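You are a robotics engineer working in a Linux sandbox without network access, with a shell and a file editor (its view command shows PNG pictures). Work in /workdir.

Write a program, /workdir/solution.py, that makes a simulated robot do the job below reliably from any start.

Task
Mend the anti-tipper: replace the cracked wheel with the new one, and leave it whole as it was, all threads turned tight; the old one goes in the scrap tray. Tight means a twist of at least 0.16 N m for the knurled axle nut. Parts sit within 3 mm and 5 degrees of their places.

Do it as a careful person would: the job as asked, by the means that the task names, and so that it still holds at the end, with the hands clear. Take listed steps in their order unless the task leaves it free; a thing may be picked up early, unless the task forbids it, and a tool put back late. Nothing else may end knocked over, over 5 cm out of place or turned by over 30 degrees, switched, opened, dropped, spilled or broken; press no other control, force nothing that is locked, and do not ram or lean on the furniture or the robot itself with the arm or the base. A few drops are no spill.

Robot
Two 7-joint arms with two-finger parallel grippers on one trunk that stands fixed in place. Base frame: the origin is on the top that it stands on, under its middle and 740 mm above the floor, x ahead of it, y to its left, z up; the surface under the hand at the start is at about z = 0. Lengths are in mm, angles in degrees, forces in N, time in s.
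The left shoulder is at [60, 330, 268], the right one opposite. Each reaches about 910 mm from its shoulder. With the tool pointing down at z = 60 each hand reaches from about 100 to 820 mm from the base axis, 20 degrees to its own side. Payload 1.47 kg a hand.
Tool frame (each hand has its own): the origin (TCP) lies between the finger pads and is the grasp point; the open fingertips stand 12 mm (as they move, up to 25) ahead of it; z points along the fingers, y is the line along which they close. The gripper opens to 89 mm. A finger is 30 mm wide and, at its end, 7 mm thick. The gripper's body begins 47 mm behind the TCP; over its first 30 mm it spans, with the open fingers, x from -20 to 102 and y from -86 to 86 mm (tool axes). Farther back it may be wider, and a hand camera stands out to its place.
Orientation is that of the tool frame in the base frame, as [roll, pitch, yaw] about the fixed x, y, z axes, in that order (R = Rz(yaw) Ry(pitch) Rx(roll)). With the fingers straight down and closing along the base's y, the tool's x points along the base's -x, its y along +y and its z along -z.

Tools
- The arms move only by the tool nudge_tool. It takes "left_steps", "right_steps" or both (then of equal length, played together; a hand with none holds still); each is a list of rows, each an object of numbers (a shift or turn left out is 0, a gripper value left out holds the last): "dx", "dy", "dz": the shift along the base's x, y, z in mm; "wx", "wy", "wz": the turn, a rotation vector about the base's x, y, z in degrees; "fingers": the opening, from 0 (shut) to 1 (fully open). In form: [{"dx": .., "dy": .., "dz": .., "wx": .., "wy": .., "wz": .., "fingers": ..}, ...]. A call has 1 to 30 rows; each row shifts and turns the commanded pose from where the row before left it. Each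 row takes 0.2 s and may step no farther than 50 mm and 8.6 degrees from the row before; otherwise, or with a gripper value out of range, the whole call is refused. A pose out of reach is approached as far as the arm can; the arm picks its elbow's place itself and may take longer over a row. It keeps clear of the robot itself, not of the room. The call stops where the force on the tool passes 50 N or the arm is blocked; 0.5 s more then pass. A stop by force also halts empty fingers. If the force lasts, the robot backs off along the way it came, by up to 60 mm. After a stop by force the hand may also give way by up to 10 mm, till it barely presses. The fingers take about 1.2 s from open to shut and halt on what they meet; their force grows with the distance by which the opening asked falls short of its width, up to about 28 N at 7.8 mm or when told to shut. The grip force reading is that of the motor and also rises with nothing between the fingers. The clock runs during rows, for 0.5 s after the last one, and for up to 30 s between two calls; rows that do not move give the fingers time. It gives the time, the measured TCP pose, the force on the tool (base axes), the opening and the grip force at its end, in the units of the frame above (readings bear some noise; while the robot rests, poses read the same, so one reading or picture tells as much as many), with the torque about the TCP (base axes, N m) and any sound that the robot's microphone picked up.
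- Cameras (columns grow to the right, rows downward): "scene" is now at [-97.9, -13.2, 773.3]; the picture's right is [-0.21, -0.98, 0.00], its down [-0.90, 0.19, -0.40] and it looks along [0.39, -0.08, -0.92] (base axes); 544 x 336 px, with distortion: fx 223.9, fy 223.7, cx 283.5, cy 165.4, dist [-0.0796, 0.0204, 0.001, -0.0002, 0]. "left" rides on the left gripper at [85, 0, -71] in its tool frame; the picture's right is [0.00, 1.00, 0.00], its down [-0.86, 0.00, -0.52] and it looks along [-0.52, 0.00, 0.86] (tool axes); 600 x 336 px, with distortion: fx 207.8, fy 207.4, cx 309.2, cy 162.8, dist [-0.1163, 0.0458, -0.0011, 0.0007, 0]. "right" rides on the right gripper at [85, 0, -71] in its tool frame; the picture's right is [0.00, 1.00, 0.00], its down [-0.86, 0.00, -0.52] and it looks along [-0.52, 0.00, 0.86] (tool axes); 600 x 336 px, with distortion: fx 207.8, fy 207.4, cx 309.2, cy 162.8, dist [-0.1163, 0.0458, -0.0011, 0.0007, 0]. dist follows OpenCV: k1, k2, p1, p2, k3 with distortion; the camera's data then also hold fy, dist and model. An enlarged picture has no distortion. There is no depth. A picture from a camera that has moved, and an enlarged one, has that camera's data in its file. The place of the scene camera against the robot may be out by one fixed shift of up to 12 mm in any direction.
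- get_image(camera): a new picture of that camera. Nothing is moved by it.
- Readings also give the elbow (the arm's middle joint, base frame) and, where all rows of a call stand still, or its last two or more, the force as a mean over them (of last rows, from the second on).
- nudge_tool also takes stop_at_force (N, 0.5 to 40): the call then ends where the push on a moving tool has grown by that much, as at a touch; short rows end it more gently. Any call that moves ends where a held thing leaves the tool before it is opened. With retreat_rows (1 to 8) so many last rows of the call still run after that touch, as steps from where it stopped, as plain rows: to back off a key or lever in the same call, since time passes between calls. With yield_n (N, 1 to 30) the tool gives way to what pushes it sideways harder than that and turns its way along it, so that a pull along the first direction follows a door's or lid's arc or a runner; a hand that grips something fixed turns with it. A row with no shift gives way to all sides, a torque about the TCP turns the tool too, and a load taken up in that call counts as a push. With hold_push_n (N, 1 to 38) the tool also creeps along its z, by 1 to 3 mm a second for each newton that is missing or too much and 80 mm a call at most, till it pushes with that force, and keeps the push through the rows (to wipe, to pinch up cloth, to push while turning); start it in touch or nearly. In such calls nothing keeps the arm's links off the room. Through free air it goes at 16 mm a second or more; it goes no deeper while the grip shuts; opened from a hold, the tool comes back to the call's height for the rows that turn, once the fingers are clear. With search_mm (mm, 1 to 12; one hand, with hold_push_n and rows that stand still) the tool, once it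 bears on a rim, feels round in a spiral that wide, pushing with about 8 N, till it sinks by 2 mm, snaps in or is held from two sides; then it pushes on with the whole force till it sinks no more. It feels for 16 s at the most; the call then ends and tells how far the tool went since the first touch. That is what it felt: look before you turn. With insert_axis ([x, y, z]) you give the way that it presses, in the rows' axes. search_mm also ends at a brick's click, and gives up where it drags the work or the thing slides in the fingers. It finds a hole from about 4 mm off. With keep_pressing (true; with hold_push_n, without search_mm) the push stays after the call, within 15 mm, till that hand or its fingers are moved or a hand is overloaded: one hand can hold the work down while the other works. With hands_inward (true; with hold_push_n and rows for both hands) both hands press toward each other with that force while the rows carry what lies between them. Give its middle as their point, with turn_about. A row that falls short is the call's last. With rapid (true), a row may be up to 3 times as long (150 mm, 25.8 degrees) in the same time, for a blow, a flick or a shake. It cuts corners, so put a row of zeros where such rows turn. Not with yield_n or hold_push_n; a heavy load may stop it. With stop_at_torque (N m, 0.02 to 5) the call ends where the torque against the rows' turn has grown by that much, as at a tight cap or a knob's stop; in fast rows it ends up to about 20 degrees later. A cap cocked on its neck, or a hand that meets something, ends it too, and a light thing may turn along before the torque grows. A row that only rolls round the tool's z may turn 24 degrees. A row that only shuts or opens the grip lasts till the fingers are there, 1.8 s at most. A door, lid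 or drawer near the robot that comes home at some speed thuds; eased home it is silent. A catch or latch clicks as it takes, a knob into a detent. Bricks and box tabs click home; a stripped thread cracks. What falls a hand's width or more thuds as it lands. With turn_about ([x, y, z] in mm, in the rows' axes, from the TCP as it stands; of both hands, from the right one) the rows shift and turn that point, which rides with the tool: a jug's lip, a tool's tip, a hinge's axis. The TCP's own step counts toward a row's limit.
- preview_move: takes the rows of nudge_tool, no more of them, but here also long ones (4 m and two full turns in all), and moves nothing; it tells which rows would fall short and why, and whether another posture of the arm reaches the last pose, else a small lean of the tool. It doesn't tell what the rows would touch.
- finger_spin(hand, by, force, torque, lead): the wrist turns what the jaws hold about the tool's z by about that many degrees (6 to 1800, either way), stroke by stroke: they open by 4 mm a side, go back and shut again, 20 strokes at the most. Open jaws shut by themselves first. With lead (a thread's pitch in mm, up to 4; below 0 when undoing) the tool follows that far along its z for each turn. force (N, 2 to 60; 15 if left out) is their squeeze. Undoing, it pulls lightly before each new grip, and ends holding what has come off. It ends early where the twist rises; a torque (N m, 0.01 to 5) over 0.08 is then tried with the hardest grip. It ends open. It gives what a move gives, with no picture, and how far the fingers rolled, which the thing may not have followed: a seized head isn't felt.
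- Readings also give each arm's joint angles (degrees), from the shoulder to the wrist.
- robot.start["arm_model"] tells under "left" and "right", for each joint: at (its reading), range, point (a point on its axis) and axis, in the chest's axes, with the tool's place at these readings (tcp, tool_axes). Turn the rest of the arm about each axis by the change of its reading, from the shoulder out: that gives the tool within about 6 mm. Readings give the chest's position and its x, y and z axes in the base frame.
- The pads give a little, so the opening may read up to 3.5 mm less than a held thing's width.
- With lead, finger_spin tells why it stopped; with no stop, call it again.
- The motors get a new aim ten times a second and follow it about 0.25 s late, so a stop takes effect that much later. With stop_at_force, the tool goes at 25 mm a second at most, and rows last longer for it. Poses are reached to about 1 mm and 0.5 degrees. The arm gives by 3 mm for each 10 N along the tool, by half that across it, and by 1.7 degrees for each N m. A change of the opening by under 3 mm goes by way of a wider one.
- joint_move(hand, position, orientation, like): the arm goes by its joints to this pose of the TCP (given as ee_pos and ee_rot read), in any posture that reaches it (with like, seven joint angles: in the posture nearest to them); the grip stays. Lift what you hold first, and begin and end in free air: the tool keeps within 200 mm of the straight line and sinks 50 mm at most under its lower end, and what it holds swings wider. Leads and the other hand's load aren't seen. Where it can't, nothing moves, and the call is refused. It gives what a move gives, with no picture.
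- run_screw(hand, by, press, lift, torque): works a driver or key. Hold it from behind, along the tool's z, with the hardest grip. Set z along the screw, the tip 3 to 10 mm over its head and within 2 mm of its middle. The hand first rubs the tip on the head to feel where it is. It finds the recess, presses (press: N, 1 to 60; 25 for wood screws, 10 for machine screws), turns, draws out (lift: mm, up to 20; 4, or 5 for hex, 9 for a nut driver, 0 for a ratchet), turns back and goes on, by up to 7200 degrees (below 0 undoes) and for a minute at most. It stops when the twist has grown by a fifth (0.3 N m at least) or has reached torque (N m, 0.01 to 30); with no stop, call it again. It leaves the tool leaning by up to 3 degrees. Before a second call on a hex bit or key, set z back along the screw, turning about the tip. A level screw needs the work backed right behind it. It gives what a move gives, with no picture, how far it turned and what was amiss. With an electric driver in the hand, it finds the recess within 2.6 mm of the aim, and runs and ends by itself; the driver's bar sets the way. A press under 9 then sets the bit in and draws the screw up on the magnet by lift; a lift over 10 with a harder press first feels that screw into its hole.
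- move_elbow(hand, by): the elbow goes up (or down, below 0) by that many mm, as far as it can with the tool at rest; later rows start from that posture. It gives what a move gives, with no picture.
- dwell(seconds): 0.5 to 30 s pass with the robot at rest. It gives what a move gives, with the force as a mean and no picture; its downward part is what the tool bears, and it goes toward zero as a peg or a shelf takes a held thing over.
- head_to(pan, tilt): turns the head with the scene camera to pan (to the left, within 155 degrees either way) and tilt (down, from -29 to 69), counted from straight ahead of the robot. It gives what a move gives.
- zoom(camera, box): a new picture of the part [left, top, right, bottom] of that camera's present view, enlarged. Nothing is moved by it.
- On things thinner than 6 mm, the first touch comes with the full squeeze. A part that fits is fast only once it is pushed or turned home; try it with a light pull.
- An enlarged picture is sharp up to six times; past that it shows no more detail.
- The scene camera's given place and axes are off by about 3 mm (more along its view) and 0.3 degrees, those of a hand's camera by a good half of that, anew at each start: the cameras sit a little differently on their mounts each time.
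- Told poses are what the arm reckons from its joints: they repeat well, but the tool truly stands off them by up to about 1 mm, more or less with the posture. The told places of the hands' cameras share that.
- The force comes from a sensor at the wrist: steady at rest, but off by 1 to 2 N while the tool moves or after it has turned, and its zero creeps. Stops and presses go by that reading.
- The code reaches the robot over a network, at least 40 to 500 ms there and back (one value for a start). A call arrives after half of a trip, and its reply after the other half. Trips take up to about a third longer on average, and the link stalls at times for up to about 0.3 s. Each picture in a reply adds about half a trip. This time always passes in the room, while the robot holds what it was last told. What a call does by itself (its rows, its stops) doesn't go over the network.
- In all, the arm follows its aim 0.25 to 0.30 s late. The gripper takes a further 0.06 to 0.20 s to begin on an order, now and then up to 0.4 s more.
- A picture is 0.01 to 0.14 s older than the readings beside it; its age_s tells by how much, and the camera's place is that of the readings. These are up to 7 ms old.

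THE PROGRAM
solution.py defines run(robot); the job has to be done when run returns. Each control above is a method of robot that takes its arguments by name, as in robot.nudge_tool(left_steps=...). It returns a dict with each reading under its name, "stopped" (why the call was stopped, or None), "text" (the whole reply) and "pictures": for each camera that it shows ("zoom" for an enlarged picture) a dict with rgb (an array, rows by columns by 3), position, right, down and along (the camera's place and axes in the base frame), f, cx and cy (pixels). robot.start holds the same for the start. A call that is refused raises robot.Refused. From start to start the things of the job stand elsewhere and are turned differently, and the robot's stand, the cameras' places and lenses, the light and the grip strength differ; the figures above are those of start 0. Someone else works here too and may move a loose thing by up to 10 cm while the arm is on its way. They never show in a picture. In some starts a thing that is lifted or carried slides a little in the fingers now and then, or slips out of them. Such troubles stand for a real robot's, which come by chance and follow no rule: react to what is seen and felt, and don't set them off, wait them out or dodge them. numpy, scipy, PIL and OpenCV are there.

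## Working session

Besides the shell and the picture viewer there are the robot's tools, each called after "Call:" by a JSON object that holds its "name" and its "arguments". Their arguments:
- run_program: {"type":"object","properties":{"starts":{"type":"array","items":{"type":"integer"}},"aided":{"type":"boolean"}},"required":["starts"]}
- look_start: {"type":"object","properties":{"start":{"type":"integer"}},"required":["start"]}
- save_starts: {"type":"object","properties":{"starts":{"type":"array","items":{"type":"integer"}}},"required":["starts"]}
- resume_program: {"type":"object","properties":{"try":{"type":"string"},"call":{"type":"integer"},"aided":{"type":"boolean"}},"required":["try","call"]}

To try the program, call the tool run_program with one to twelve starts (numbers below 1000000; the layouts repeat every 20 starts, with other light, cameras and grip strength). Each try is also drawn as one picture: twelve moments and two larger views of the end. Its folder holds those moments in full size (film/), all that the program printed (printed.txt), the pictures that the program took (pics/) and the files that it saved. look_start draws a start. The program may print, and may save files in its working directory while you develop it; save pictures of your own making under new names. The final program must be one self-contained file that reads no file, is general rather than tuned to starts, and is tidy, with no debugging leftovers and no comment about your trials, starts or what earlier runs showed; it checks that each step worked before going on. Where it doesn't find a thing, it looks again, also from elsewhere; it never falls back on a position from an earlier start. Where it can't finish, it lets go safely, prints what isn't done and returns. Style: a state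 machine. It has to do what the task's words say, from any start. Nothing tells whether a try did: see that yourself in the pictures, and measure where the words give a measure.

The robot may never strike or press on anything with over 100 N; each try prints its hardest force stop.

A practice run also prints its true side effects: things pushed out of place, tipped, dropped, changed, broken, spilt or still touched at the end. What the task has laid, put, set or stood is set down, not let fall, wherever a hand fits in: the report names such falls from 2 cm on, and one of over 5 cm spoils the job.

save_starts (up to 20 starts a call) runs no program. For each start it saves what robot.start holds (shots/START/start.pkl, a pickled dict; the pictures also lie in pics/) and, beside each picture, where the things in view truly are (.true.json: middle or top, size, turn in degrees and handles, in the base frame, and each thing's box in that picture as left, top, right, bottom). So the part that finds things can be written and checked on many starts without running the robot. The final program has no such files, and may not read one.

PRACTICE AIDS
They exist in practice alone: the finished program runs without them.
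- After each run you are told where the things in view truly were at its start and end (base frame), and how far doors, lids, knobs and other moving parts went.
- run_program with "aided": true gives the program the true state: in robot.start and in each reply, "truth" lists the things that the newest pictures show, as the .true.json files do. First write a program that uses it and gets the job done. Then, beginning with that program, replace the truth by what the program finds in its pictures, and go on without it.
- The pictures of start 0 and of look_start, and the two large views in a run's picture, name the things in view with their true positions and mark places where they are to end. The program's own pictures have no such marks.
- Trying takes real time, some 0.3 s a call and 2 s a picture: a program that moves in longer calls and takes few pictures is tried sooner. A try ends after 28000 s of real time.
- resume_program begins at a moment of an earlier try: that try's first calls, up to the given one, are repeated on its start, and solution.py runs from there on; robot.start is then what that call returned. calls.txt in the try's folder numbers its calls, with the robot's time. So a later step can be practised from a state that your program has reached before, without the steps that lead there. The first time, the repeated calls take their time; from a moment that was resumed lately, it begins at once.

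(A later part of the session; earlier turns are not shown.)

Call:
{"name": "run_program", "arguments": {"starts": [40,41,42,43,44,45,46,47,48,49,50,51], "aided": false}}

```text
start 40: the program ran to its end; ended at 780 s after 288 calls; force stops 1, the hardest at 50 N; side effects: none; picture: runs/031_start40/film.png
truly, at the start (base frame, mm): new wheel middle [271.0, -8.0, 11.0], turned 129.0 degrees; knurled axle nut middle [250.0, -100.0, 74.0], turned -90.0 degrees; axle cap middle [250.0, -100.0, 89.0], turned -90.0 degrees; cracked wheel middle [250.0, -100.0, 55.0], turned -90.0 degrees; scrap tray top [233.0, 183.0, 4.0], turned -69.0 degrees; masking tape middle [540.0, -440.0, 13.0], turned -90.0 degrees; marker pen middle [435.0, -490.0, 9.0], turned -82.0 degrees; tape measure middle [670.0, -430.0, 33.0], turned -70.0 degrees; wheel leaflet middle [518.0, -142.0, 133.0], turned -82.0 degrees; spring clamp middle [552.0, -609.0, 12.0], turned -85.0 degrees; nail brush middle [430.0, -640.0, 17.0], turned -100.0 degrees; angle bracket middle [435.0, 220.0, 30.0], turned -65.0 degrees; safety goggles middle [540.0, 230.0, 37.0], turned -96.0 degrees; oil can middle [650.0, -609.0, 93.0], turned -75.0 degrees; scrap tray middle [233.0, 183.0, 15.0], turned -69.0 degrees; sanding block middle [430.0, 370.0, 15.0], turned -78.0 degrees
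truly, at the end (base frame, mm): new wheel middle [250.0, -100.0, 55.0], turned 129.0 degrees; knurled axle nut middle [250.0, -100.0, 74.0], turned -15.0 degrees; axle cap middle [250.0, -100.0, 89.0], turned -30.0 degrees; cracked wheel middle [234.0, 184.0, 15.0], turned -90.0 degrees; scrap tray top [233.0, 183.0, 4.0], turned -69.0 degrees; sanding block middle [430.0, 370.0, 15.0], turned -78.0 degrees; glue bottle middle [530.0, 400.0, 88.0], turned -80.0 degrees; angle bracket middle [435.0, 220.0, 30.0], turned -65.0 degrees; marker pen middle [435.0, -490.0, 9.0], turned -82.0 degrees; scrap tray middle [233.0, 183.0, 15.0], turned -69.0 degrees; safety goggles middle [540.0, 230.0, 37.0], turned -96.0 degrees; wheel leaflet middle [518.0, -142.0, 133.0], turned -82.0 degrees; masking tape middle [540.0, -440.0, 13.0], turned -90.0 degrees
The nut is tight: 0.41 N m.
The anti-tipper is mended.

start 41: the program ran to its end; ended at 1126 s after 536 calls; force stops 0; side effects: none; picture: runs/031_start41/film.png
truly, at the start (base frame, mm): new wheel middle [76.0, -117.0, 11.0], turned 59.0 degrees; knurled axle nut middle [200.0, -100.0, 74.0], turned -90.0 degrees; axle cap middle [200.0, -100.0, 89.0], turned -90.0 degrees; cracked wheel middle [200.0, -100.0, 55.0], turned -90.0 degrees; scrap tray top [163.0, 34.0, 4.0], turned -8.0 degrees; wheel leaflet middle [506.0, -122.0, 133.0], turned -78.0 degrees; scrap tray middle [163.0, 34.0, 15.0], turned -8.0 degrees; marker pen middle [385.0, -490.0, 9.0], turned -82.0 degrees; safety goggles middle [490.0, 230.0, 37.0], turned -96.0 degrees; masking tape middle [490.0, -440.0, 13.0], turned -90.0 degrees; angle bracket middle [385.0, 220.0, 30.0], turned -65.0 degrees; nail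 brush middle [380.0, -640.0, 17.0], turned -100.0 degrees; spring clamp middle [502.0, -609.0, 12.0], turned -85.0 degrees; tape measure middle [620.0, -430.0, 33.0], turned -70.0 degrees; box of wood screws middle [615.0, 220.0, 26.0], turned -85.0 degrees
truly, at the end (base frame, mm): new wheel middle [200.0, -100.0, 55.0], turned -165.0 degrees; knurled axle nut middle [200.0, -100.0, 74.0], turned 132.0 degrees; axle cap middle [200.0, -100.0, 89.0], turned -121.0 degrees; cracked wheel middle [161.0, 42.0, 15.0], turned -87.0 degrees; scrap tray top [162.0, 41.0, 4.0], turned -5.0 degrees; glue bottle middle [480.0, 400.0, 88.0], turned -80.0 degrees; sanding block middle [380.0, 370.0, 15.0], turned -78.0 degrees; angle bracket middle [385.0, 220.0, 30.0], turned -65.0 degrees; safety goggles middle [490.0, 230.0, 37.0], turned -96.0 degrees; marker pen middle [385.0, -490.0, 9.0], turned -82.0 degrees; masking tape middle [490.0, -440.0, 13.0], turned -90.0 degrees; wheel leaflet middle [506.0, -122.0, 133.0], turned -78.0 degrees; nail brush middle [380.0, -640.0, 17.0], turned -100.0 degrees; duct tape middle [600.0, 380.0, 24.0], turned -90.0 degrees
While trying to put on the nut: the axle nut has left the fingers.
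While trying to put on the nut: the right hand was held up.
While trying to put on the nut: the right hand was held up.
While trying to put on the nut: the right hand was held up.
While trying to put on the nut: the axle nut has left the fingers.
While trying to put on the nut: the left hand was held up.
The nut is tight: 0.35 N m.
The anti-tipper is mended.

start 42: the program ran to its end; ended at 762 s after 294 calls; force stops 0; side effects: none; picture: runs/031_start42/film.png
truly, at the start (base frame, mm): new wheel middle [237.0, -29.0, 11.0], turned -54.0 degrees; knurled axle nut middle [250.0, -100.0, 74.0], turned -90.0 degrees; axle cap middle [250.0, -100.0, 89.0], turned -90.0 degrees; cracked wheel middle [250.0, -100.0, 55.0], turned -90.0 degrees; scrap tray top [147.0, 138.0, 4.0], turned -65.0 degrees; wheel leaflet middle [529.0, -95.0, 133.0], turned -93.0 degrees; angle bracket middle [435.0, 220.0, 30.0], turned -65.0 degrees; safety goggles middle [540.0, 230.0, 37.0], turned -96.0 degrees; scrap tray middle [147.0, 138.0, 15.0], turned -65.0 degrees; marker pen middle [435.0, -490.0, 9.0], turned -82.0 degrees; masking tape middle [540.0, -440.0, 13.0], turned -90.0 degrees; box of wood screws middle [665.0, 220.0, 26.0], turned -85.0 degrees; sanding block middle [430.0, 370.0, 15.0], turned -78.0 degrees; glue bottle middle [530.0, 400.0, 88.0], turned -80.0 degrees
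truly, at the end (base frame, mm): new wheel middle [250.0, -100.0, 55.0], turned -54.0 degrees; knurled axle nut middle [250.0, -100.0, 74.0], turned 166.0 degrees; axle cap middle [250.0, -100.0, 89.0], turned 0.0 degrees; cracked wheel middle [146.0, 140.0, 15.0], turned -90.0 degrees; scrap tray top [147.0, 138.0, 4.0], turned -65.0 degrees; sanding block middle [430.0, 370.0, 15.0], turned -78.0 degrees; glue bottle middle [530.0, 400.0, 88.0], turned -80.0 degrees; angle bracket middle [435.0, 220.0, 30.0], turned -65.0 degrees; marker pen middle [435.0, -490.0, 9.0], turned -82.0 degrees; safety goggles middle [540.0, 230.0, 37.0], turned -96.0 degrees; masking tape middle [540.0, -440.0, 13.0], turned -90.0 degrees; scrap tray middle [147.0, 138.0, 15.0], turned -65.0 degrees; wheel leaflet middle [529.0, -95.0, 133.0], turned -93.0 degrees
The nut is tight: 0.38 N m.
The anti-tipper is mended.

start 43: the program ran to its end; ended at 826 s after 300 calls; force stops 0; side effects: none; picture: runs/031_start43/film.png
truly, at the start (base frame, mm): new wheel middle [128.0, -51.0, 11.0], turned 126.0 degrees; knurled axle nut middle [250.0, -100.0, 74.0], turned -90.0 degrees; axle cap middle [250.0, -100.0, 89.0], turned -90.0 degrees; cracked wheel middle [250.0, -100.0, 55.0], turned -90.0 degrees; scrap tray top [294.0, 137.0, 4.0], turned -95.0 degrees; wheel leaflet middle [494.0, -125.0, 133.0], turned -91.0 degrees; scrap tray middle [294.0, 137.0, 15.0], turned -95.0 degrees; angle bracket middle [435.0, 220.0, 30.0], turned -65.0 degrees; safety goggles middle [540.0, 230.0, 37.0], turned -96.0 degrees; marker pen middle [435.0, -490.0, 9.0], turned -82.0 degrees; masking tape middle [540.0, -440.0, 13.0], turned -90.0 degrees; tape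 measure middle [670.0, -430.0, 33.0], turned -70.0 degrees; box of wood screws middle [665.0, 220.0, 26.0], turned -85.0 degrees
truly, at the end (base frame, mm): new wheel middle [250.0, -100.0, 55.0], turned -86.0 degrees; knurled axle nut middle [250.0, -100.0, 74.0], turned 24.0 degrees; axle cap middle [250.0, -100.0, 89.0], turned -90.0 degrees; cracked wheel middle [296.0, 138.0, 15.0], turned -105.0 degrees; scrap tray top [294.0, 137.0, 4.0], turned -95.0 degrees; sanding block middle [430.0, 370.0, 15.0], turned -78.0 degrees; glue bottle middle [530.0, 400.0, 88.0], turned -80.0 degrees; angle bracket middle [435.0, 220.0, 30.0], turned -65.0 degrees; marker pen middle [435.0, -490.0, 9.0], turned -82.0 degrees; safety goggles middle [540.0, 230.0, 37.0], turned -96.0 degrees; wheel leaflet middle [494.0, -125.0, 133.0], turned -91.0 degrees; scrap tray middle [294.0, 137.0, 15.0], turned -95.0 degrees; masking tape middle [540.0, -440.0, 13.0], turned -90.0 degrees
The nut is tight: 0.32 N m.
The anti-tipper is mended.

start 44: the program ran to its end; ended at 987 s after 420 calls; force stops 0; side effects: none; picture: runs/031_start44/film.png
truly, at the start (base frame, mm): new wheel middle [79.0, 227.0, 11.0], turned 95.0 degrees; knurled axle nut middle [150.0, 50.0, 74.0], turned -90.0 degrees; axle cap middle [150.0, 50.0, 89.0], turned -90.0 degrees; cracked wheel middle [150.0, 50.0, 55.0], turned -90.0 degrees; scrap tray top [219.0, 83.0, 4.0], turned 109.0 degrees; wheel leaflet middle [445.0, 4.0, 133.0], turned -92.0 degrees; safety goggles middle [440.0, 380.0, 37.0], turned -96.0 degrees; angle bracket middle [335.0, 370.0, 30.0], turned -65.0 degrees; glue bottle middle [430.0, 550.0, 88.0], turned -80.0 degrees; box of wood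 screws middle [565.0, 370.0, 26.0], turned -85.0 degrees; sanding block middle [330.0, 520.0, 15.0], turned -78.0 degrees; tape measure middle [570.0, -280.0, 33.0], turned -70.0 degrees; scrap tray middle [219.0, 83.0, 15.0], turned 109.0 degrees; masking tape middle [440.0, -290.0, 13.0], turned -90.0 degrees; duct tape middle [550.0, 530.0, 24.0], turned -90.0 degrees
truly, at the end (base frame, mm): new wheel middle [150.0, 50.0, 55.0], turned -115.0 degrees; knurled axle nut middle [150.0, 50.0, 74.0], turned 102.0 degrees; axle cap middle [151.0, 50.0, 89.0], turned -76.0 degrees; cracked wheel middle [219.0, 83.0, 15.0], turned -105.0 degrees; scrap tray top [219.0, 82.0, 4.0], turned 109.0 degrees; safety goggles middle [440.0, 380.0, 37.0], turned -96.0 degrees; angle bracket middle [335.0, 370.0, 30.0], turned -65.0 degrees; marker pen middle [335.0, -340.0, 9.0], turned -82.0 degrees; nail brush middle [330.0, -490.0, 17.0], turned -100.0 degrees; glue bottle middle [430.0, 550.0, 88.0], turned -80.0 degrees; sanding block middle [330.0, 520.0, 15.0], turned -78.0 degrees; masking tape middle [440.0, -290.0, 13.0], turned -90.0 degrees; spring clamp middle [452.0, -459.0, 12.0], turned -85.0 degrees; oil can middle [550.0, -460.0, 93.0], turned -75.0 degrees; tape measure middle [570.0, -280.0, 33.0], turned -70.0 degrees; box of wood screws middle [565.0, 370.0, 26.0], turned -85.0 degrees
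While trying to put on the new wheel: the new wheel is no longer where it was seen.
While trying to put on the new wheel: the right hand was held up.
The nut is tight: 0.34 N m.
The anti-tipper is mended.

start 45: the program ran to its end; ended at 759 s after 286 calls; force stops 0; side effects: none; picture: runs/031_start45/film.png
truly, at the start (base frame, mm): new wheel middle [249.0, 162.0, 11.0], turned 97.0 degrees; knurled axle nut middle [200.0, 50.0, 74.0], turned -90.0 degrees; axle cap middle [200.0, 50.0, 89.0], turned -90.0 degrees; cracked wheel middle [200.0, 50.0, 55.0], turned -90.0 degrees; scrap tray top [44.0, 179.0, 4.0], turned 19.0 degrees; safety goggles middle [490.0, 380.0, 37.0], turned -96.0 degrees; wheel leaflet middle [453.0, 42.0, 133.0], turned -89.0 degrees; angle bracket middle [385.0, 370.0, 30.0], turned -65.0 degrees; glue bottle middle [480.0, 550.0, 88.0], turned -80.0 degrees; sanding block middle [380.0, 520.0, 15.0], turned -78.0 degrees; box of wood screws middle [615.0, 370.0, 26.0], turned -85.0 degrees; duct tape middle [600.0, 530.0, 24.0], turned -90.0 degrees
truly, at the end (base frame, mm): new wheel middle [200.0, 50.0, 55.0], turned 97.0 degrees; knurled axle nut middle [200.0, 50.0, 74.0], turned -108.0 degrees; axle cap middle [200.0, 50.0, 89.0], turned -45.0 degrees; cracked wheel middle [38.0, 185.0, 15.0], turned 180.0 degrees; scrap tray top [44.0, 179.0, 4.0], turned 19.0 degrees; angle bracket middle [385.0, 370.0, 30.0], turned -65.0 degrees; safety goggles middle [490.0, 380.0, 37.0], turned -96.0 degrees; marker pen middle [385.0, -340.0, 9.0], turned -82.0 degrees; nail brush middle [380.0, -490.0, 17.0], turned -100.0 degrees; sanding block middle [380.0, 520.0, 15.0], turned -78.0 degrees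; glue bottle middle [480.0, 550.0, 88.0], turned -80.0 degrees; masking tape middle [490.0, -290.0, 13.0], turned -90.0 degrees; spring clamp middle [502.0, -459.0, 12.0], turned -85.0 degrees; wheel leaflet middle [453.0, 42.0, 133.0], turned -89.0 degrees; oil can middle [600.0, -459.0, 93.0], turned -75.0 degrees
The nut is tight: 0.38 N m.
The anti-tipper is mended.

start 46: the program ran to its end; ended at 773 s after 287 calls; force stops 0; side effects: none; picture: runs/031_start46/film.png
truly, at the start (base frame, mm): new wheel middle [158.0, 3.0, 11.0], turned -43.0 degrees; knurled axle nut middle [250.0, -50.0, 74.0], turned -90.0 degrees; axle cap middle [250.0, -50.0, 89.0], turned -90.0 degrees; cracked wheel middle [250.0, -50.0, 55.0], turned -90.0 degrees; scrap tray top [276.0, 232.0, 4.0], turned -78.0 degrees; wheel leaflet middle [482.0, -70.0, 133.0], turned -88.0 degrees; scrap tray middle [276.0, 232.0, 15.0], turned -78.0 degrees; angle bracket middle [435.0, 270.0, 30.0], turned -65.0 degrees; safety goggles middle [540.0, 280.0, 37.0], turned -96.0 degrees; masking tape middle [540.0, -390.0, 13.0], turned -90.0 degrees; marker pen middle [435.0, -440.0, 9.0], turned -82.0 degrees; tape measure middle [670.0, -380.0, 33.0], turned -70.0 degrees; sanding block middle [430.0, 420.0, 15.0], turned -78.0 degrees
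truly, at the end (base frame, mm): new wheel middle [250.0, -50.0, 55.0], turned -28.0 degrees; knurled axle nut middle [250.0, -50.0, 74.0], turned 180.0 degrees; axle cap middle [250.0, -50.0, 89.0], turned -31.0 degrees; cracked wheel middle [277.0, 232.0, 15.0], turned -90.0 degrees; scrap tray top [277.0, 233.0, 4.0], turned -78.0 degrees; sanding block middle [430.0, 420.0, 15.0], turned -78.0 degrees; scrap tray middle [277.0, 233.0, 15.0], turned -78.0 degrees; angle bracket middle [435.0, 270.0, 30.0], turned -65.0 degrees; marker pen middle [435.0, -440.0, 9.0], turned -82.0 degrees; glue bottle middle [530.0, 450.0, 88.0], turned -80.0 degrees; safety goggles middle [540.0, 280.0, 37.0], turned -96.0 degrees; masking tape middle [540.0, -390.0, 13.0], turned -90.0 degrees; nail brush middle [430.0, -590.0, 17.0], turned -100.0 degrees; wheel leaflet middle [482.0, -70.0, 133.0], turned -88.0 degrees
The nut is tight: 0.33 N m.
The anti-tipper is mended.

start 47: the program ran to its end; ended at 877 s after 322 calls; force stops 0; side effects: none; picture: runs/031_start47/film.png
truly, at the start (base frame, mm): new wheel middle [298.0, -177.0, 11.0], turned -142.0 degrees; knurled axle nut middle [200.0, -100.0, 74.0], turned -90.0 degrees; axle cap middle [200.0, -100.0, 89.0], turned -90.0 degrees; cracked wheel middle [200.0, -100.0, 55.0], turned -90.0 degrees; scrap tray top [169.0, 59.0, 4.0], turned -73.0 degrees; masking tape middle [490.0, -440.0, 13.0], turned -90.0 degrees; marker pen middle [385.0, -490.0, 9.0], turned -82.0 degrees; tape measure middle [620.0, -430.0, 33.0], turned -70.0 degrees; wheel leaflet middle [480.0, -140.0, 133.0], turned -92.0 degrees; spring clamp middle [502.0, -609.0, 12.0], turned -85.0 degrees; nail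 brush middle [380.0, -640.0, 17.0], turned -100.0 degrees; oil can middle [600.0, -610.0, 93.0], turned -75.0 degrees; safety goggles middle [490.0, 230.0, 37.0], turned -96.0 degrees; angle bracket middle [385.0, 220.0, 30.0], turned -65.0 degrees; box of wood screws middle [615.0, 220.0, 26.0], turned -85.0 degrees
truly, at the end (base frame, mm): new wheel middle [200.0, -100.0, 55.0], turned -179.0 degrees; knurled axle nut middle [200.0, -100.0, 74.0], turned -151.0 degrees; axle cap middle [200.0, -100.0, 89.0], turned -89.0 degrees; cracked wheel middle [170.0, 60.0, 15.0], turned -90.0 degrees; scrap tray top [169.0, 59.0, 4.0], turned -73.0 degrees; glue bottle middle [480.0, 400.0, 88.0], turned -80.0 degrees; sanding block middle [380.0, 370.0, 15.0], turned -78.0 degrees; angle bracket middle [385.0, 220.0, 30.0], turned -65.0 degrees; safety goggles middle [490.0, 230.0, 37.0], turned -96.0 degrees; marker pen middle [385.0, -490.0, 9.0], turned -82.0 degrees; wheel leaflet middle [480.0, -140.0, 133.0], turned -92.0 degrees; masking tape middle [490.0, -440.0, 13.0], turned -90.0 degrees; nail brush middle [380.0, -640.0, 17.0], turned -100.0 degrees; duct tape middle [600.0, 380.0, 24.0], turned -90.0 degrees
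While trying to put on the new wheel: the new wheel has left the fingers.
The nut is tight: 0.34 N m.
The anti-tipper is mended.

start 48: the program ran to its end; ended at 816 s after 299 calls; force stops 0; side effects: none; picture: runs/031_start48/film.png
truly, at the start (base frame, mm): new wheel middle [180.0, -31.0, 11.0], turned -61.0 degrees; knurled axle nut middle [250.0, 0.0, 74.0], turned -90.0 degrees; axle cap middle [250.0, 0.0, 89.0], turned -90.0 degrees; cracked wheel middle [250.0, 0.0, 55.0], turned -90.0 degrees; scrap tray top [272.0, 276.0, 4.0], turned -79.0 degrees; wheel leaflet middle [583.0, -51.0, 133.0], turned -94.0 degrees; scrap tray middle [272.0, 276.0, 15.0], turned -79.0 degrees; angle bracket middle [435.0, 320.0, 30.0], turned -65.0 degrees; safety goggles middle [540.0, 330.0, 37.0], turned -96.0 degrees; marker pen middle [435.0, -390.0, 9.0], turned -82.0 degrees; masking tape middle [540.0, -340.0, 13.0], turned -90.0 degrees
truly, at the end (base frame, mm): new wheel middle [250.0, 0.0, 55.0], turned -90.0 degrees; knurled axle nut middle [250.0, 0.0, 74.0], turned -121.0 degrees; axle cap middle [250.0, 0.0, 89.0], turned -75.0 degrees; cracked wheel middle [274.0, 280.0, 15.0], turned -90.0 degrees; scrap tray top [272.0, 276.0, 4.0], turned -79.0 degrees; scrap tray middle [272.0, 276.0, 15.0], turned -79.0 degrees; angle bracket middle [435.0, 320.0, 30.0], turned -65.0 degrees; marker pen middle [435.0, -390.0, 9.0], turned -82.0 degrees; sanding block middle [430.0, 470.0, 15.0], turned -78.0 degrees; safety goggles middle [540.0, 330.0, 37.0], turned -96.0 degrees; glue bottle middle [530.0, 500.0, 88.0], turned -80.0 degrees; nail brush middle [430.0, -540.0, 17.0], turned -100.0 degrees; masking tape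 middle [540.0, -340.0, 13.0], turned -90.0 degrees; spring clamp middle [552.0, -509.0, 12.0], turned -85.0 degrees
The nut is tight: 0.26 N m.
The anti-tipper is mended.

start 49: the program ran to its end; ended at 924 s after 301 calls; force stops 0; side effects: none; picture: runs/031_start49/film.png
truly, at the start (base frame, mm): new wheel middle [247.0, 115.0, 11.0], turned 51.0 degrees; knurled axle nut middle [200.0, 50.0, 74.0], turned -90.0 degrees; axle cap middle [200.0, 50.0, 89.0], turned -90.0 degrees; cracked wheel middle [200.0, 50.0, 55.0], turned -90.0 degrees; scrap tray top [32.0, 146.0, 4.0], turned 87.0 degrees; wheel leaflet middle [540.0, -1.0, 133.0], turned -94.0 degrees; safety goggles middle [490.0, 380.0, 37.0], turned -96.0 degrees; angle bracket middle [385.0, 370.0, 30.0], turned -65.0 degrees; sanding block middle [380.0, 520.0, 15.0], turned -78.0 degrees; glue bottle middle [480.0, 550.0, 88.0], turned -80.0 degrees; masking tape middle [490.0, -290.0, 13.0], turned -90.0 degrees; marker pen middle [385.0, -340.0, 9.0], turned -82.0 degrees; box of wood screws middle [615.0, 370.0, 26.0], turned -85.0 degrees; tape measure middle [620.0, -280.0, 33.0], turned -70.0 degrees
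truly, at the end (base frame, mm): new wheel middle [200.0, 50.0, 55.0], turned 81.0 degrees; knurled axle nut middle [200.0, 50.0, 74.0], turned -21.0 degrees; axle cap middle [200.0, 50.0, 89.0], turned -91.0 degrees; cracked wheel middle [29.0, 148.0, 15.0], turned -135.0 degrees; scrap tray top [32.0, 146.0, 4.0], turned 87.0 degrees; angle bracket middle [385.0, 370.0, 30.0], turned -65.0 degrees; safety goggles middle [490.0, 380.0, 37.0], turned -96.0 degrees; marker pen middle [385.0, -340.0, 9.0], turned -82.0 degrees; nail brush middle [380.0, -490.0, 17.0], turned -100.0 degrees; sanding block middle [380.0, 520.0, 15.0], turned -78.0 degrees; glue bottle middle [480.0, 550.0, 88.0], turned -80.0 degrees; masking tape middle [490.0, -290.0, 13.0], turned -90.0 degrees; spring clamp middle [502.0, -459.0, 12.0], turned -85.0 degrees; oil can middle [600.0, -459.0, 93.0], turned -75.0 degrees
The nut is tight: 0.40 N m.
The anti-tipper is mended.

start 50: the program ran to its end; ended at 852 s after 354 calls; force stops 0; side effects: none; picture: runs/031_start50/film.png
truly, at the start (base frame, mm): new wheel middle [119.0, 0.0, 11.0], turned 27.0 degrees; knurled axle nut middle [150.0, -100.0, 74.0], turned -90.0 degrees; axle cap middle [150.0, -100.0, 89.0], turned -90.0 degrees; cracked wheel middle [150.0, -100.0, 55.0], turned -90.0 degrees; scrap tray top [85.0, 162.0, 4.0], turned -109.0 degrees; wheel leaflet middle [436.0, -152.0, 133.0], turned -87.0 degrees; safety goggles middle [440.0, 230.0, 37.0], turned -96.0 degrees; masking tape middle [440.0, -440.0, 13.0], turned -90.0 degrees; marker pen middle [335.0, -490.0, 9.0], turned -82.0 degrees; angle bracket middle [335.0, 220.0, 30.0], turned -65.0 degrees; tape measure middle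 [570.0, -430.0, 33.0], turned -70.0 degrees; box of wood screws middle [565.0, 220.0, 26.0], turned -85.0 degrees
truly, at the end (base frame, mm): new wheel middle [150.0, -100.0, 55.0], turned 25.0 degrees; knurled axle nut middle [150.0, -100.0, 74.0], turned 92.0 degrees; axle cap middle [150.0, -100.0, 89.0], turned -135.0 degrees; cracked wheel middle [85.0, 162.0, 15.0], turned -121.0 degrees; scrap tray top [85.0, 162.0, 4.0], turned -109.0 degrees; glue bottle middle [430.0, 400.0, 88.0], turned -80.0 degrees; sanding block middle [330.0, 370.0, 15.0], turned -78.0 degrees; safety goggles middle [440.0, 230.0, 37.0], turned -96.0 degrees; angle bracket middle [335.0, 220.0, 30.0], turned -65.0 degrees; wheel leaflet middle [436.0, -152.0, 133.0], turned -87.0 degrees; marker pen middle [335.0, -490.0, 9.0], turned -82.0 degrees; masking tape middle [440.0, -440.0, 13.0], turned -90.0 degrees; duct tape middle [550.0, 380.0, 24.0], turned -90.0 degrees; tape measure middle [570.0, -430.0, 33.0], turned -70.0 degrees; nail brush middle [330.0, -640.0, 17.0], turned -100.0 degrees; spring clamp middle [452.0, -609.0, 12.0], turned -85.0 degrees
While trying to lay the cracked wheel in the scrap tray: the cracked wheel has left the fingers.
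While trying to put on the new wheel: the new wheel is no longer where it was seen.
The nut is tight: 0.34 N m.
The anti-tipper is mended.

start 51: the program ran to its end; ended at 766 s after 287 calls; force stops 0; side effects: none; picture: runs/031_start51/film.png
truly, at the start (base frame, mm): new wheel middle [245.0, -29.0, 11.0], turned 65.0 degrees; knurled axle nut middle [200.0, 0.0, 74.0], turned -90.0 degrees; axle cap middle [200.0, 0.0, 89.0], turned -90.0 degrees; cracked wheel middle [200.0, 0.0, 55.0], turned -90.0 degrees; scrap tray top [214.0, 253.0, 4.0], turned -96.0 degrees; wheel leaflet middle [457.0, -27.0, 133.0], turned -76.0 degrees; safety goggles middle [490.0, 330.0, 37.0], turned -96.0 degrees; angle bracket middle [385.0, 320.0, 30.0], turned -65.0 degrees; scrap tray middle [214.0, 253.0, 15.0], turned -96.0 degrees; masking tape middle [490.0, -340.0, 13.0], turned -90.0 degrees; marker pen middle [385.0, -390.0, 9.0], turned -82.0 degrees; tape measure middle [620.0, -330.0, 33.0], turned -70.0 degrees; box of wood screws middle [615.0, 320.0, 26.0], turned -85.0 degrees; sanding block middle [380.0, 470.0, 15.0], turned -78.0 degrees; glue bottle middle [480.0, 500.0, 88.0], turned -80.0 degrees
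truly, at the end (base frame, mm): new wheel middle [200.0, 0.0, 55.0], turned 97.0 degrees; knurled axle nut middle [200.0, 0.0, 74.0], turned 0.0 degrees; axle cap middle [200.0, 0.0, 89.0], turned 76.0 degrees; cracked wheel middle [214.0, 253.0, 15.0], turned -105.0 degrees; scrap tray top [214.0, 253.0, 4.0], turned -96.0 degrees; angle bracket middle [385.0, 320.0, 30.0], turned -65.0 degrees; safety goggles middle [490.0, 330.0, 37.0], turned -96.0 degrees; marker pen middle [385.0, -390.0, 9.0], turned -82.0 degrees; sanding block middle [380.0, 470.0, 15.0], turned -78.0 degrees; glue bottle middle [480.0, 500.0, 88.0], turned -80.0 degrees; scrap tray middle [214.0, 253.0, 15.0], turned -96.0 degrees; nail brush middle [380.0, -540.0, 17.0], turned -100.0 degrees; masking tape middle [490.0, -340.0, 13.0], turned -90.0 degrees; spring clamp middle [502.0, -509.0, 12.0], turned -85.0 degrees
The nut is tight: 0.41 N m.
The anti-tipper is mended.
```

```bash
cd /workdir; cp -r src src_v2; cat dev/lg.sh; grep -n -i "force on\|passed\|50 N\|backed" runs/031_start40/log.txt | cut -c1-330; echo; grep -n -i "stop" runs/031_start40/calls.txt | cut -c1-200 | head -5; echo; grep -n "SETBACK" runs/031_start41/log.txt runs/031_start44/log.txt | cut -c1-200
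```

```text
# usage: lg.sh rundir from to [width]  (compact log)
awk -v a=${2:-0} -v b=${3:-99999} '$1>=a && $1<=b' $1/log.txt | grep -v "\[.stops so far\|calibrated\|stack \|finger_spin\|heard: pop\|survey tray\|'stop_at_force': 3}.*TOUCH" | sed -E 's/ +/ /g; s/\[ /[/g; s/\. / /g; s/ \]/]/g; s/axle //; s/nudge_tool //; s/previews/pv/' | cut -c1-${4:-170}
40:  94  345.2 nudge_tool right {'stop_at_force': 3} [331.3, -151.5, 27.6] [-180.0, -11.6, 74.7] op 26.7 ['stopped in row 10 (right hand): the force on the tool passed its limit at 50 N (the readings are from after the stop); the commanded pose is now the measured one']


runs/031_start41/log.txt:76: 184  500.7 SETBACK the axle nut has left the fingers
runs/031_start41/log.txt:91: 217  536.8 SETBACK the right hand was held up
runs/031_start41/log.txt:106: 250  575.4 SETBACK the right hand was held up
runs/031_start41/log.txt:121: 283  613.9 SETBACK the right hand was held up
runs/031_start41/log.txt:137: 322  669.8 SETBACK the axle nut has left the fingers
runs/031_start41/log.txt:153: 360  718.4 SETBACK the left hand was held up
runs/031_start44/log.txt:63: 159  493.4 SETBACK the new wheel is no longer where it was seen
runs/031_start44/log.txt:78: 195  554.5 SETBACK the right hand was held up
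```

View /workdir/runs/031_start41/film.png

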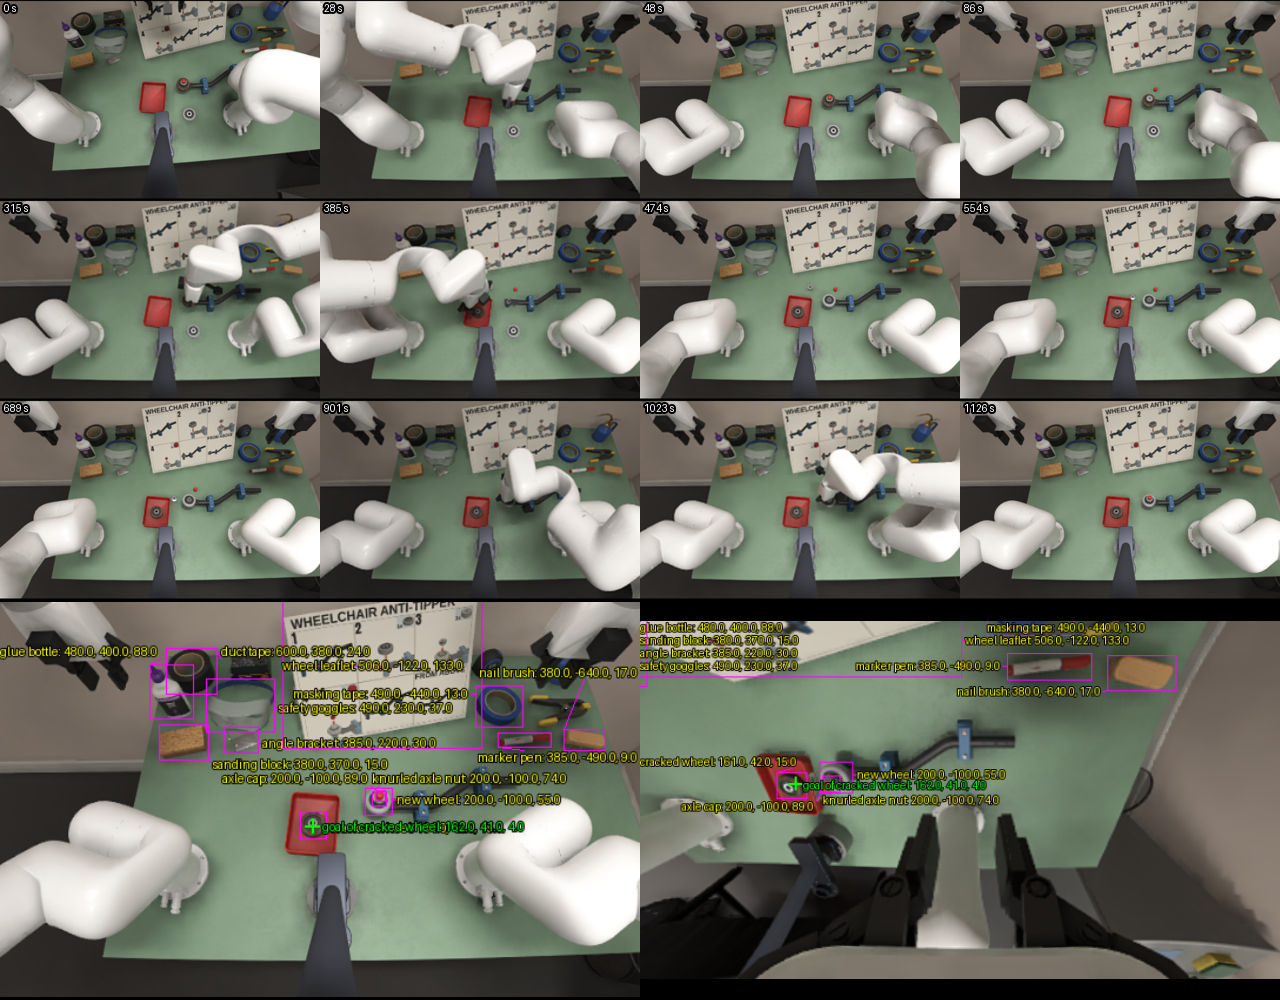

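```bash
cd /workdir; sh dev/lg.sh runs/031_start40 70 100 230; sed -n 88,98p runs/031_start40/calls.txt | cut -c1-260; echo; sh dev/lg.sh runs/031_start41 165 420 200
```

```text
 74 168.4 on axle nut [250.6 -100 75.1] tilt 0.3 b 52 m 0.85
 79 237.1 on axle nut [250.5 -99.9 77.9] tilt 0.3 b 35 m 0.86
 84 305.6 on axle nut [250.5 -99.9 80.2] tilt 0.3 b 53 m 0.81
 87 328.2 grip right nut [0 0 20.] 0.0 op 26.7 q [100 -34 -53 159 -36 49 -172.] elbow [125 -456 530.]
 89 331.4 > set_aside right
 90 331.4 plan nut right [330.9 -151 29.8 0 -12 75] pv 1 clear 6
 94 345.2 right {'stop_at_force': 3} [331.3, -151.5, 27.6] [-180.0, -11.6, 74.7] op 26.7 ['stopped in row 10 (right hand): the force on the tool passed its limit at 50 N (the readings are from after the stop); the commanded pose i
 96 351.9 > scrap_wheel
88 330.1 s nudge_tool
89 331.4 s nudge_tool
90 332.0 s preview_move
91 337.4 s nudge_tool
92 337.6 s get_image
93 342.4 s nudge_tool
94 345.2 s nudge_tool
95 346.5 s nudge_tool
96 351.9 s nudge_tool
97 352.1 s preview_move
98 353.2 s nudge_tool

 166 474.0 plan nut right [288 -22 27.2 0 0 105] pv 2 clear 10
 171 482.5 rest nut [287.9 -20.6 7] tilt 0.0 b 0 m 0.91
 172 482.5 plan nut right [287.9 -20.6 27.2 0 0 105] pv 1 clear 9
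 176 486.0 rest nut [288 -20.5 7] tilt 0.0 b 0 m 0.94
 180 492.1 rest nut [287.6 -19.7 7] tilt 0.0 b 0 m 0.89
 183 497.2 grip right nut [0 -0 20.2] 0 op 26.8 q [83 9 -28 147 10 26 -59.] elbow [96 -243 551.]
 184 500.7 right {'stop_at_force': 20} [287.7, -21.2, 90.8] [-179.6, -0.2, 104.8] op 0.0 ['stopped in row 15 (right hand): the held thing left the tool; the commanded pose is now the measured one']
 184 500.7 SETBACK the nut has left the fingers
 184 500.7 > recover nut
 186 503.4 plan nut right [200.3 -100.7 94.2 0 0 105] pv 3 clear 17
 190 505.9 on axle nut NONE None
 191 505.9 plan nut right [200.3 -100.7 94.2 0 0 75] pv 1 clear 23
 195 509.4 on axle nut NONE None
 195 509.4 > put_on_nut
 195 509.4 > pick_up nut
 201 514.2 plan nut right [236.7 -31.7 31.2 0 -35 -45] pv 2 clear 7
 206 523.3 rest nut [237.9 -32.3 7.1] tilt 180.0 b -180 m 0.97
 207 523.3 plan nut right [230.4 -24.8 28.9 0 -55 -45] pv 1 clear 7
 211 527.6 rest nut [238.1 -32.6 7.1] tilt 180.0 b -180 m 0.93
 215 533.5 rest nut [238.3 -32.4 7.1] tilt 180.0 b -180 m 0.90
 217 536.8 right {'stop_at_force': 6} [230.8, -25.5, 35.6] [179.7, -55.0, -45.0] op 41.5 ['stopped in row 5 (right hand): TOUCH']
 217 536.8 SETBACK the right hand was held up
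 217 536.8 > recover nut
 219 541.7 plan nut right [200.3 -100.7 94.2 0 0 -30] pv 3 clear 8
 223 545.4 on axle nut NONE None
 224 545.4 plan nut right [200.3 -100.7 94.2 0 0 0] pv 1 clear 9
 228 549.0 on axle nut NONE None
 228 549.0 > put_on_nut
 228 549.0 > pick_up nut
 234 553.4 plan nut right [238.6 -33.3 31.1 0 -24 -60] pv 2 clear 2
 239 562.0 rest nut [237.4 -31.9 7] tilt 180.0 b -180 m 0.99
 240 562.0 plan nut right [234.6 -21.7 28.8 0 -55 -75] pv 1 clear 2
 244 566.7 rest nut [237.7 -32.9 7.1] tilt 180.0 b -180 m 0.88
 248 572.6 rest nut [238.1 -32.5 7.1] tilt 180.0 b -180 m 0.88
 250 575.4 right {'stop_at_force': 6} [234.1, -22.8, 46.8] [-179.5, -55.0, -75.3] op 42.0 ['stopped in row 4 (right hand): TOUCH']
 250 575.4 SETBACK the right hand was held up
 250 575.4 > recover nut
 252 579.9 plan nut right [200.3 -100.7 94.2 0 0 -60] pv 3 clear 3
 256 583.6 on axle nut NONE None
 257 583.6 plan nut right [200.3 -100.7 94.2 0 0 0] pv 1 clear 9
 261 587.9 on axle nut NONE None
 261 587.9 > put_on_nut
 261 587.9 > pick_up nut
 267 592.1 plan nut right [238.6 -33.3 31.1 0 -24 -60] pv 2 clear 2
 272 600.7 rest nut [237.4 -31.8 7] tilt 180.0 b -180 m 0.99
 273 600.7 plan nut right [233.8 -25.7 30.5 0 -45 -60] pv 1 clear 7
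 277 604.5 rest nut [238 -32.7 7.1] tilt 180.0 b -180 m 0.96
 281 610.4 rest nut [238.4 -32.2 7.1] tilt 180.0 b -180 m 0.94
 283 613.9 right {'stop_at_force': 6} [234.5, -28.3, 35.4] [179.5, -45.0, -59.8] op 41.5 ['stopped in row 5 (right hand): TOUCH']
 283 613.9 SETBACK the right hand was held up
 283 613.9 > recover nut
 285 618.9 plan nut right [200.3 -100.7 94.2 0 0 0] pv 3 clear 9
 289 623.4 on axle nut NONE None
 290 623.4 plan nut right [200.3 -100.7 94.2 0 0 30] pv 1 clear 8
 294 626.9 on axle nut NONE None
 294 626.9 > put_on_nut
 294 626.9 > pick_up nut
 300 631.2 plan nut right [238.9 -33.8 29.8 0 12 120] pv 2 clear 5
 305 641.1 rest nut [238.4 -32 7.1] tilt 180.0 b -180 m 0.82
 309 648.1 plan nut left [230.9 -24.5 28.8 0 -55 -45] pv 2 clear 9
 314 656.7 rest nut [239.4 -32.8 7.1] tilt 180.0 b -180 m 0.85
 318 662.5 rest nut [239.4 -32.4 7.1] tilt 180.0 b -180 m 0.85
 321 667.5 grip left nut [-11.7 -0 21.2] 125 op 28.1 q [82 8 -8 159 -146 44 172.] elbow [81 238 550.]
 322 669.8 left {'stop_at_force': 20} [233.5, -24.2, 63.0] [-179.7, -55.1, -45.2] op 0.0 ['stopped in row 9 (left hand): the held thing left the tool; the commanded pose is now the measured one']
 322 669.8 SETBACK the nut has left the fingers
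 322 669.8 > recover nut
 324 673.8 plan nut left [200.3 -100.7 94.2 0 0 -30] pv 3 clear 8
 328 677.4 on axle nut NONE None
 329 677.4 plan nut left [200.3 -100.7 94.2 0 0 0] pv 1 clear 9
 333 680.8 on axle nut NONE None
 333 680.8 > put_on_nut
 333 680.8 > pick_up nut
 337 688.3 joint_move left {} [300.2, 359.9, 349.6] [-179.7, 0.0, 0.1] op 0.0 []
 340 688.3 plan nut right [231 -42 27.2 0 0 90] pv 2 clear 4
 345 696.4 rest nut [230.3 -39.3 7.1] tilt 180.0 b -180 m 0.81
 349 702.2 plan nut left [227.5 -29 28.9 0 -55 -75] pv 2 clear 7
 354 709.2 rest nut [231.4 -40.3 7.1] tilt 180.0 b -180 m 0.83
 358 715.0 rest nut [231.4 -40.4 7.1] tilt 180.0 b -180 m 0.81
 360 718.4 left {'stop_at_force': 6} [230.1, -31.2, 35.3] [179.9, -54.8, -74.9] op 41.5 ['stopped in row 5 (left hand): TOUCH']
 360 718.4 SETBACK the left hand was held up
 360 718.4 > recover nut
 362 723.4 plan nut left [200.3 -100.7 94.2 0 0 -60] pv 3 clear 3
 366 728.0 on axle nut NONE None
 367 728.0 plan nut left [200.3 -100.7 94.2 0 0 0] pv 1 clear 9
 371 732.3 on axle nut NONE None
 371 732.3 > put_on_nut
 371 732.3 > pick_up nut
 377 737.4 plan nut right [231 -42 27.2 0 0 90] pv 2 clear 4
 382 745.4 rest nut [230.2 -39.6 7.1] tilt 180.0 b -180 m 0.81
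 383 745.4 plan nut right [230.2 -38.8 31.2 0 24 90] pv 1 clear 3
 387 749.5 rest nut [230.2 -40.2 7.1] tilt 180.0 b -180 m 0.92
 391 755.3 rest nut [230.3 -39.1 7] tilt 180.0 b -180 m 0.79
 394 760.8 grip right nut [9.1 -0 22.4] -156 op 28.1 q [85 14 -20 136 -6 53 -20.] elbow [88 -214 541.]
 395 765.9 > set_aside right
 396 765.9 plan nut right [284.2 -54.6 28.7 0 -55 -60] pv 3 clear 9
 401 787.0 > pick_up nut
 405 794.4 joint_move right {} [300.0, -359.8, 349.8] [180.0, 0.1, -0.1] op 41.5 []
 408 794.4 plan nut right [286 -53 27.2 0 0 -75] pv 2 clear 12
 413 803.0 rest nut [284.6 -53.1 7] tilt 0.0 b 0 m 0.95
 414 803.0 plan nut right [284.6 -53.1 27.2 0 0 -75] pv 1 clear 11
 418 806.7 rest nut [284.6 -53 7] tilt 0.0 b 0 m 0.94
```

```bash
cd /workdir; sh dev/lg.sh runs/031_start44 135 290 200; grep -h "50 N" runs/0[2-3]*/log.txt | cut -c1-150; grep -l "50 N" runs/0[2-3]*/log.txt
```

```text
 141 462.7 plan new wheel right [81.9 224.1 28.4 0 35 -60] pv 8 clear 3
 147 477.8 rest new wheel [78.4 227.6 11.3] tilt 0.0 b 0 m 0.95
 150 477.8 plan new wheel right [78.3 227.7 28.5 0 35 -60] pv 3 clear -4
 154 483.9 rest new wheel [78.3 227.5 11.2] tilt 0.0 b 0 m 0.93
 158 493.4 rest new wheel [79.4 225.5 11] tilt 0.0 b 0 m 0.61
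 159 493.4 rest new wheel [111.3 284.8 21.1] tilt 28.3 b 157 m 0.28
 159 493.4 SETBACK the new wheel is no longer where it was seen
 159 493.4 > recover new wheel
 161 507.3 plan new wheel right [149.8 49.4 69 0 0 60] pv 2 clear 3
 165 512.7 on new wheel NONE None
 169 521.4 joint_move right {} [299.9, -360.4, 349.6] [-179.9, 0.0, 0.3] op 72.4 []
 170 521.4 plan new wheel left [149.8 49.4 69 0 0 60] pv 2 clear 3
 175 525.6 on new wheel NONE None
 175 525.6 > put_on_wheel
 175 525.6 > pick_up new wheel
 182 529.9 plan new wheel right [81.9 224.1 28.4 0 35 -60] pv 3 clear 3
 188 540.6 rest new wheel [78.1 227.5 11.2] tilt 0.0 b 0 m 0.96
 189 540.6 plan new wheel right [78 227.6 28.4 0 35 -60] pv 1 clear -4
 193 547.0 rest new wheel [78.5 227.7 11.3] tilt 0.0 b 0 m 0.94
 195 554.5 right {'stop_at_force': 6} [78.8, 227.5, 95.1] [-180.0, 34.8, -60.0] op 72.4 ["right hand out of reach, row 10 (row 10: the arm would meet the robot's body; short by 4.0 mm and 0.0 degrees)
 195 554.5 SETBACK the right hand was held up
 195 554.5 > recover new wheel
 202 563.7 plan new wheel left [149.8 49.4 69 0 0 60] pv 4 clear 3
 207 567.9 on new wheel NONE None
 208 567.9 plan new wheel left [149.8 49.4 69 0 0 30] pv 1 clear -3
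 212 570.9 on new wheel NONE None
 212 570.9 > put_on_wheel
 212 570.9 > pick_up new wheel
 222 575.1 plan new wheel left [81.2 225.4 27.9 0 24 -60] pv 6 clear 3
 227 583.0 rest new wheel [78.1 226 11.3] tilt 0.0 b 0 m 0.94
 234 592.3 plan new wheel right [84.1 220.1 26.3 0 -65 135] pv 5 clear -7
 240 602.7 rest new wheel [78 227.5 11.2] tilt 0.0 b 0 m 0.89
 255 619.7 joint_move right {} [299.6, -360.4, 350.2] [179.9, 0.1, 0.2] op 72.4 []
 260 619.7 plan new wheel left [78 229.1 27.9 0 24 -90] pv 16 clear -11
 265 625.2 rest new wheel [78.5 226.7 11.4] tilt 0.0 b 0 m 0.96
 269 633.8 rest new wheel [78.2 225.5 10.9] tilt 0.0 b 0 m 0.87
 272 642.4 grip left new wheel [8.3 -0 14.6] 24 op 57.6 q [67 -30 26 180 14 52 -15.] elbow [-3 418 545.]
 274 647.6 plan new wheel left [149 48 71.7 0 24 60] pv 3 clear 7
 278 652.9 held new wheel [147 47 121.8] tilt 1.3 b 76 m 0.82
 281 663.1 left {'hold_push_n': 6.0, 'search_mm': 4} [149.7, 49.4, 70.3] [179.8, 24.2, 59.8] op 57.6 ['the left tool went since the first touch: [0.1, -0.1, -20.8]', 'stopped in row 10 (left hand): it
 283 664.3 plan new wheel left [149.8 49.4 69 0 0 30] pv 1 clear -3
 288 668.2 on new wheel [149.6 49.1 55.1] tilt 2.3 b 38 m 0.97
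 288 668.2 > put_on_nut
 288 668.2 > pick_up nut
 241  342.2 nudge_tool right {} [302.4, -108.5, 62.8] [179.9, -12.0, 143.7] op 32.5 ['stops so far: 1, the hardest at 50 N', 'stopped in row 2 (right 
 242  343.4 nudge_tool right {} [302.3, -109.0, 140.7] [179.8, -12.1, 143.7] op 32.5 ['stops so far: 1, the hardest at 50 N']
 244  344.9 nudge_tool right {} [302.6, -108.8, 230.1] [179.8, -12.0, 143.7] op 32.5 ['stops so far: 1, the hardest at 50 N']
 245  349.7 nudge_tool right {} [300.4, -361.2, 350.7] [-179.8, -0.3, 0.3] op 32.5 ['stops so far: 1, the hardest at 50 N']
 249  355.6 nudge_tool right {} [311.8, -109.1, 230.6] [179.9, -11.9, -30.1] op 32.5 ['stops so far: 1, the hardest at 50 N']
 250  356.8 nudge_tool right {} [311.9, -109.6, 140.7] [179.8, -11.8, -30.2] op 32.5 ['stops so far: 1, the hardest at 50 N']
 251  357.8 nudge_tool right {} [312.0, -109.5, 141.0] [-180.0, -11.9, -30.2] op 32.5 ['stops so far: 1, the hardest at 50 N']
 255  360.4 nudge_tool right {} [305.6, -107.8, 140.4] [-180.0, -11.9, -34.2] op 32.5 ['stops so far: 1, the hardest at 50 N']
 256  361.4 nudge_tool right {} [305.7, -107.8, 140.4] [-180.0, -11.9, -34.2] op 32.5 ['stops so far: 1, the hardest at 50 N']
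 260  367.3 nudge_tool right {'stop_at_force': 6} [305.3, -106.8, 58.9] [179.9, -11.9, -34.2] op 32.5 ['stops so far: 1, the hardest at 50 N']
 264  370.8 nudge_tool right {'stop_at_force': 6} [305.3, -107.0, 31.2] [-180.0, -11.8, -34.1] op 32.5 ['stops so far: 1, the hardest at 50 N']
 265  372.4 nudge_tool right {} [305.2, -107.1, 31.4] [-179.9, -11.8, -34.4] op 17.1 ['stops so far: 1, the hardest at 50 N']
 266  374.4 nudge_tool right {} [304.4, -107.9, 141.4] [-179.9, -11.9, -34.4] op 17.1 ['stops so far: 1, the hardest at 50 N']
 268  380.4 nudge_tool right {} [162.5, -88.9, 140.9] [-179.8, 35.2, 90.3] op 17.1 ['stops so far: 1, the hardest at 50 N']
 270  385.5 nudge_tool right {'stop_at_force': 6} [162.5, -89.0, 45.9] [-179.8, 35.2, 90.2] op 17.1 ['stops so far: 1, the hardest at 50 N']
 271  388.4 nudge_tool right {'stop_at_force': 3} [162.1, -87.9, 29.4] [-179.9, 35.1, 90.2] op 17.1 ['stops so far: 1, the hardest at 50 N', 'stopped 
 272  389.7 nudge_tool right {} [162.1, -88.0, 29.4] [-179.8, 35.1, 90.2] op 32.5 ['stops so far: 1, the hardest at 50 N']
 273  391.2 nudge_tool right {} [161.4, -88.3, 139.6] [-179.9, 34.9, 90.2] op 32.5 ['stops so far: 1, the hardest at 50 N']
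 275  392.6 nudge_tool right {} [162.3, -88.8, 230.4] [-180.0, 34.8, 90.1] op 32.5 ['stops so far: 1, the hardest at 50 N']
 276  396.6 nudge_tool right {} [299.6, -361.2, 350.6] [179.9, -0.2, -0.2] op 32.5 ['stops so far: 1, the hardest at 50 N']
 280  404.6 nudge_tool right {} [164.8, -117.4, 230.6] [-180.0, -0.3, 149.8] op 32.5 ['stops so far: 1, the hardest at 50 N']
 281  405.8 nudge_tool right {} [164.6, -117.6, 139.8] [-179.9, -0.2, 149.8] op 32.5 ['stops so far: 1, the hardest at 50 N']
 282  406.8 nudge_tool right {} [164.5, -117.5, 140.0] [179.9, -0.2, 149.8] op 32.5 ['stops so far: 1, the hardest at 50 N']
 286  411.4 nudge_tool right {} [161.8, -114.5, 140.2] [179.7, 23.8, 86.3] op 32.5 ['stops so far: 1, the hardest at 50 N']
 287  412.3 nudge_tool right {} [161.7, -114.7, 140.1] [179.8, 23.8, 86.4] op 32.5 ['stops so far: 1, the hardest at 50 N']
 291  418.1 nudge_tool right {'stop_at_force': 6} [159.9, -116.9, 58.5] [179.8, 23.9, 86.4] op 32.5 ['stops so far: 1, the hardest at 50 N']
 295  421.5 nudge_tool right {'stop_at_force': 6} [159.6, -116.6, 30.8] [179.8, 23.8, 86.4] op 32.5 ['stops so far: 1, the hardest at 50 N']
 296  422.9 nudge_tool right {} [159.6, -116.6, 30.8] [179.8, 23.8, 86.4] op 17.1 ['stops so far: 1, the hardest at 50 N']
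 297  424.9 nudge_tool right {} [159.9, -116.4, 139.6] [179.8, 23.8, 86.4] op 17.1 ['stops so far: 1, the hardest at 50 N']
 299  430.1 nudge_tool right {} [153.8, -23.8, 140.2] [-179.8, -45.2, 74.7] op 17.1 ['stops so far: 1, the hardest at 50 N']
 301  431.5 nudge_tool right {'stop_at_force': 20} [153.9, -24.1, 139.4] [-179.9, -45.1, 74.8] op 17.1 ['stops so far: 1, the hardest at 50 N']
 303  433.9 nudge_tool right {} [154.0, -24.2, 229.8] [-179.9, -45.1, 74.8] op 17.1 ['stops so far: 1, the hardest at 50 N']
 304  438.7 nudge_tool right {} [298.2, -362.8, 350.1] [-179.9, -0.1, -0.2] op 17.1 ['stops so far: 1, the hardest at 50 N']
 337  841.3 nudge_tool left {} [171.1, -0.2, 111.4] [179.7, 0.0, -122.0] op 46.1 ['stopped in row 3 (left hand): the force on the tool passed its limi
  94  345.2 nudge_tool right {'stop_at_force': 3} [331.3, -151.5, 27.6] [-180.0, -11.6, 74.7] op 26.7 ['stopped in row 10 (right hand): the force on t
runs/027_start2/log.txt
runs/030_start36/log.txt
runs/031_start40/log.txt
```

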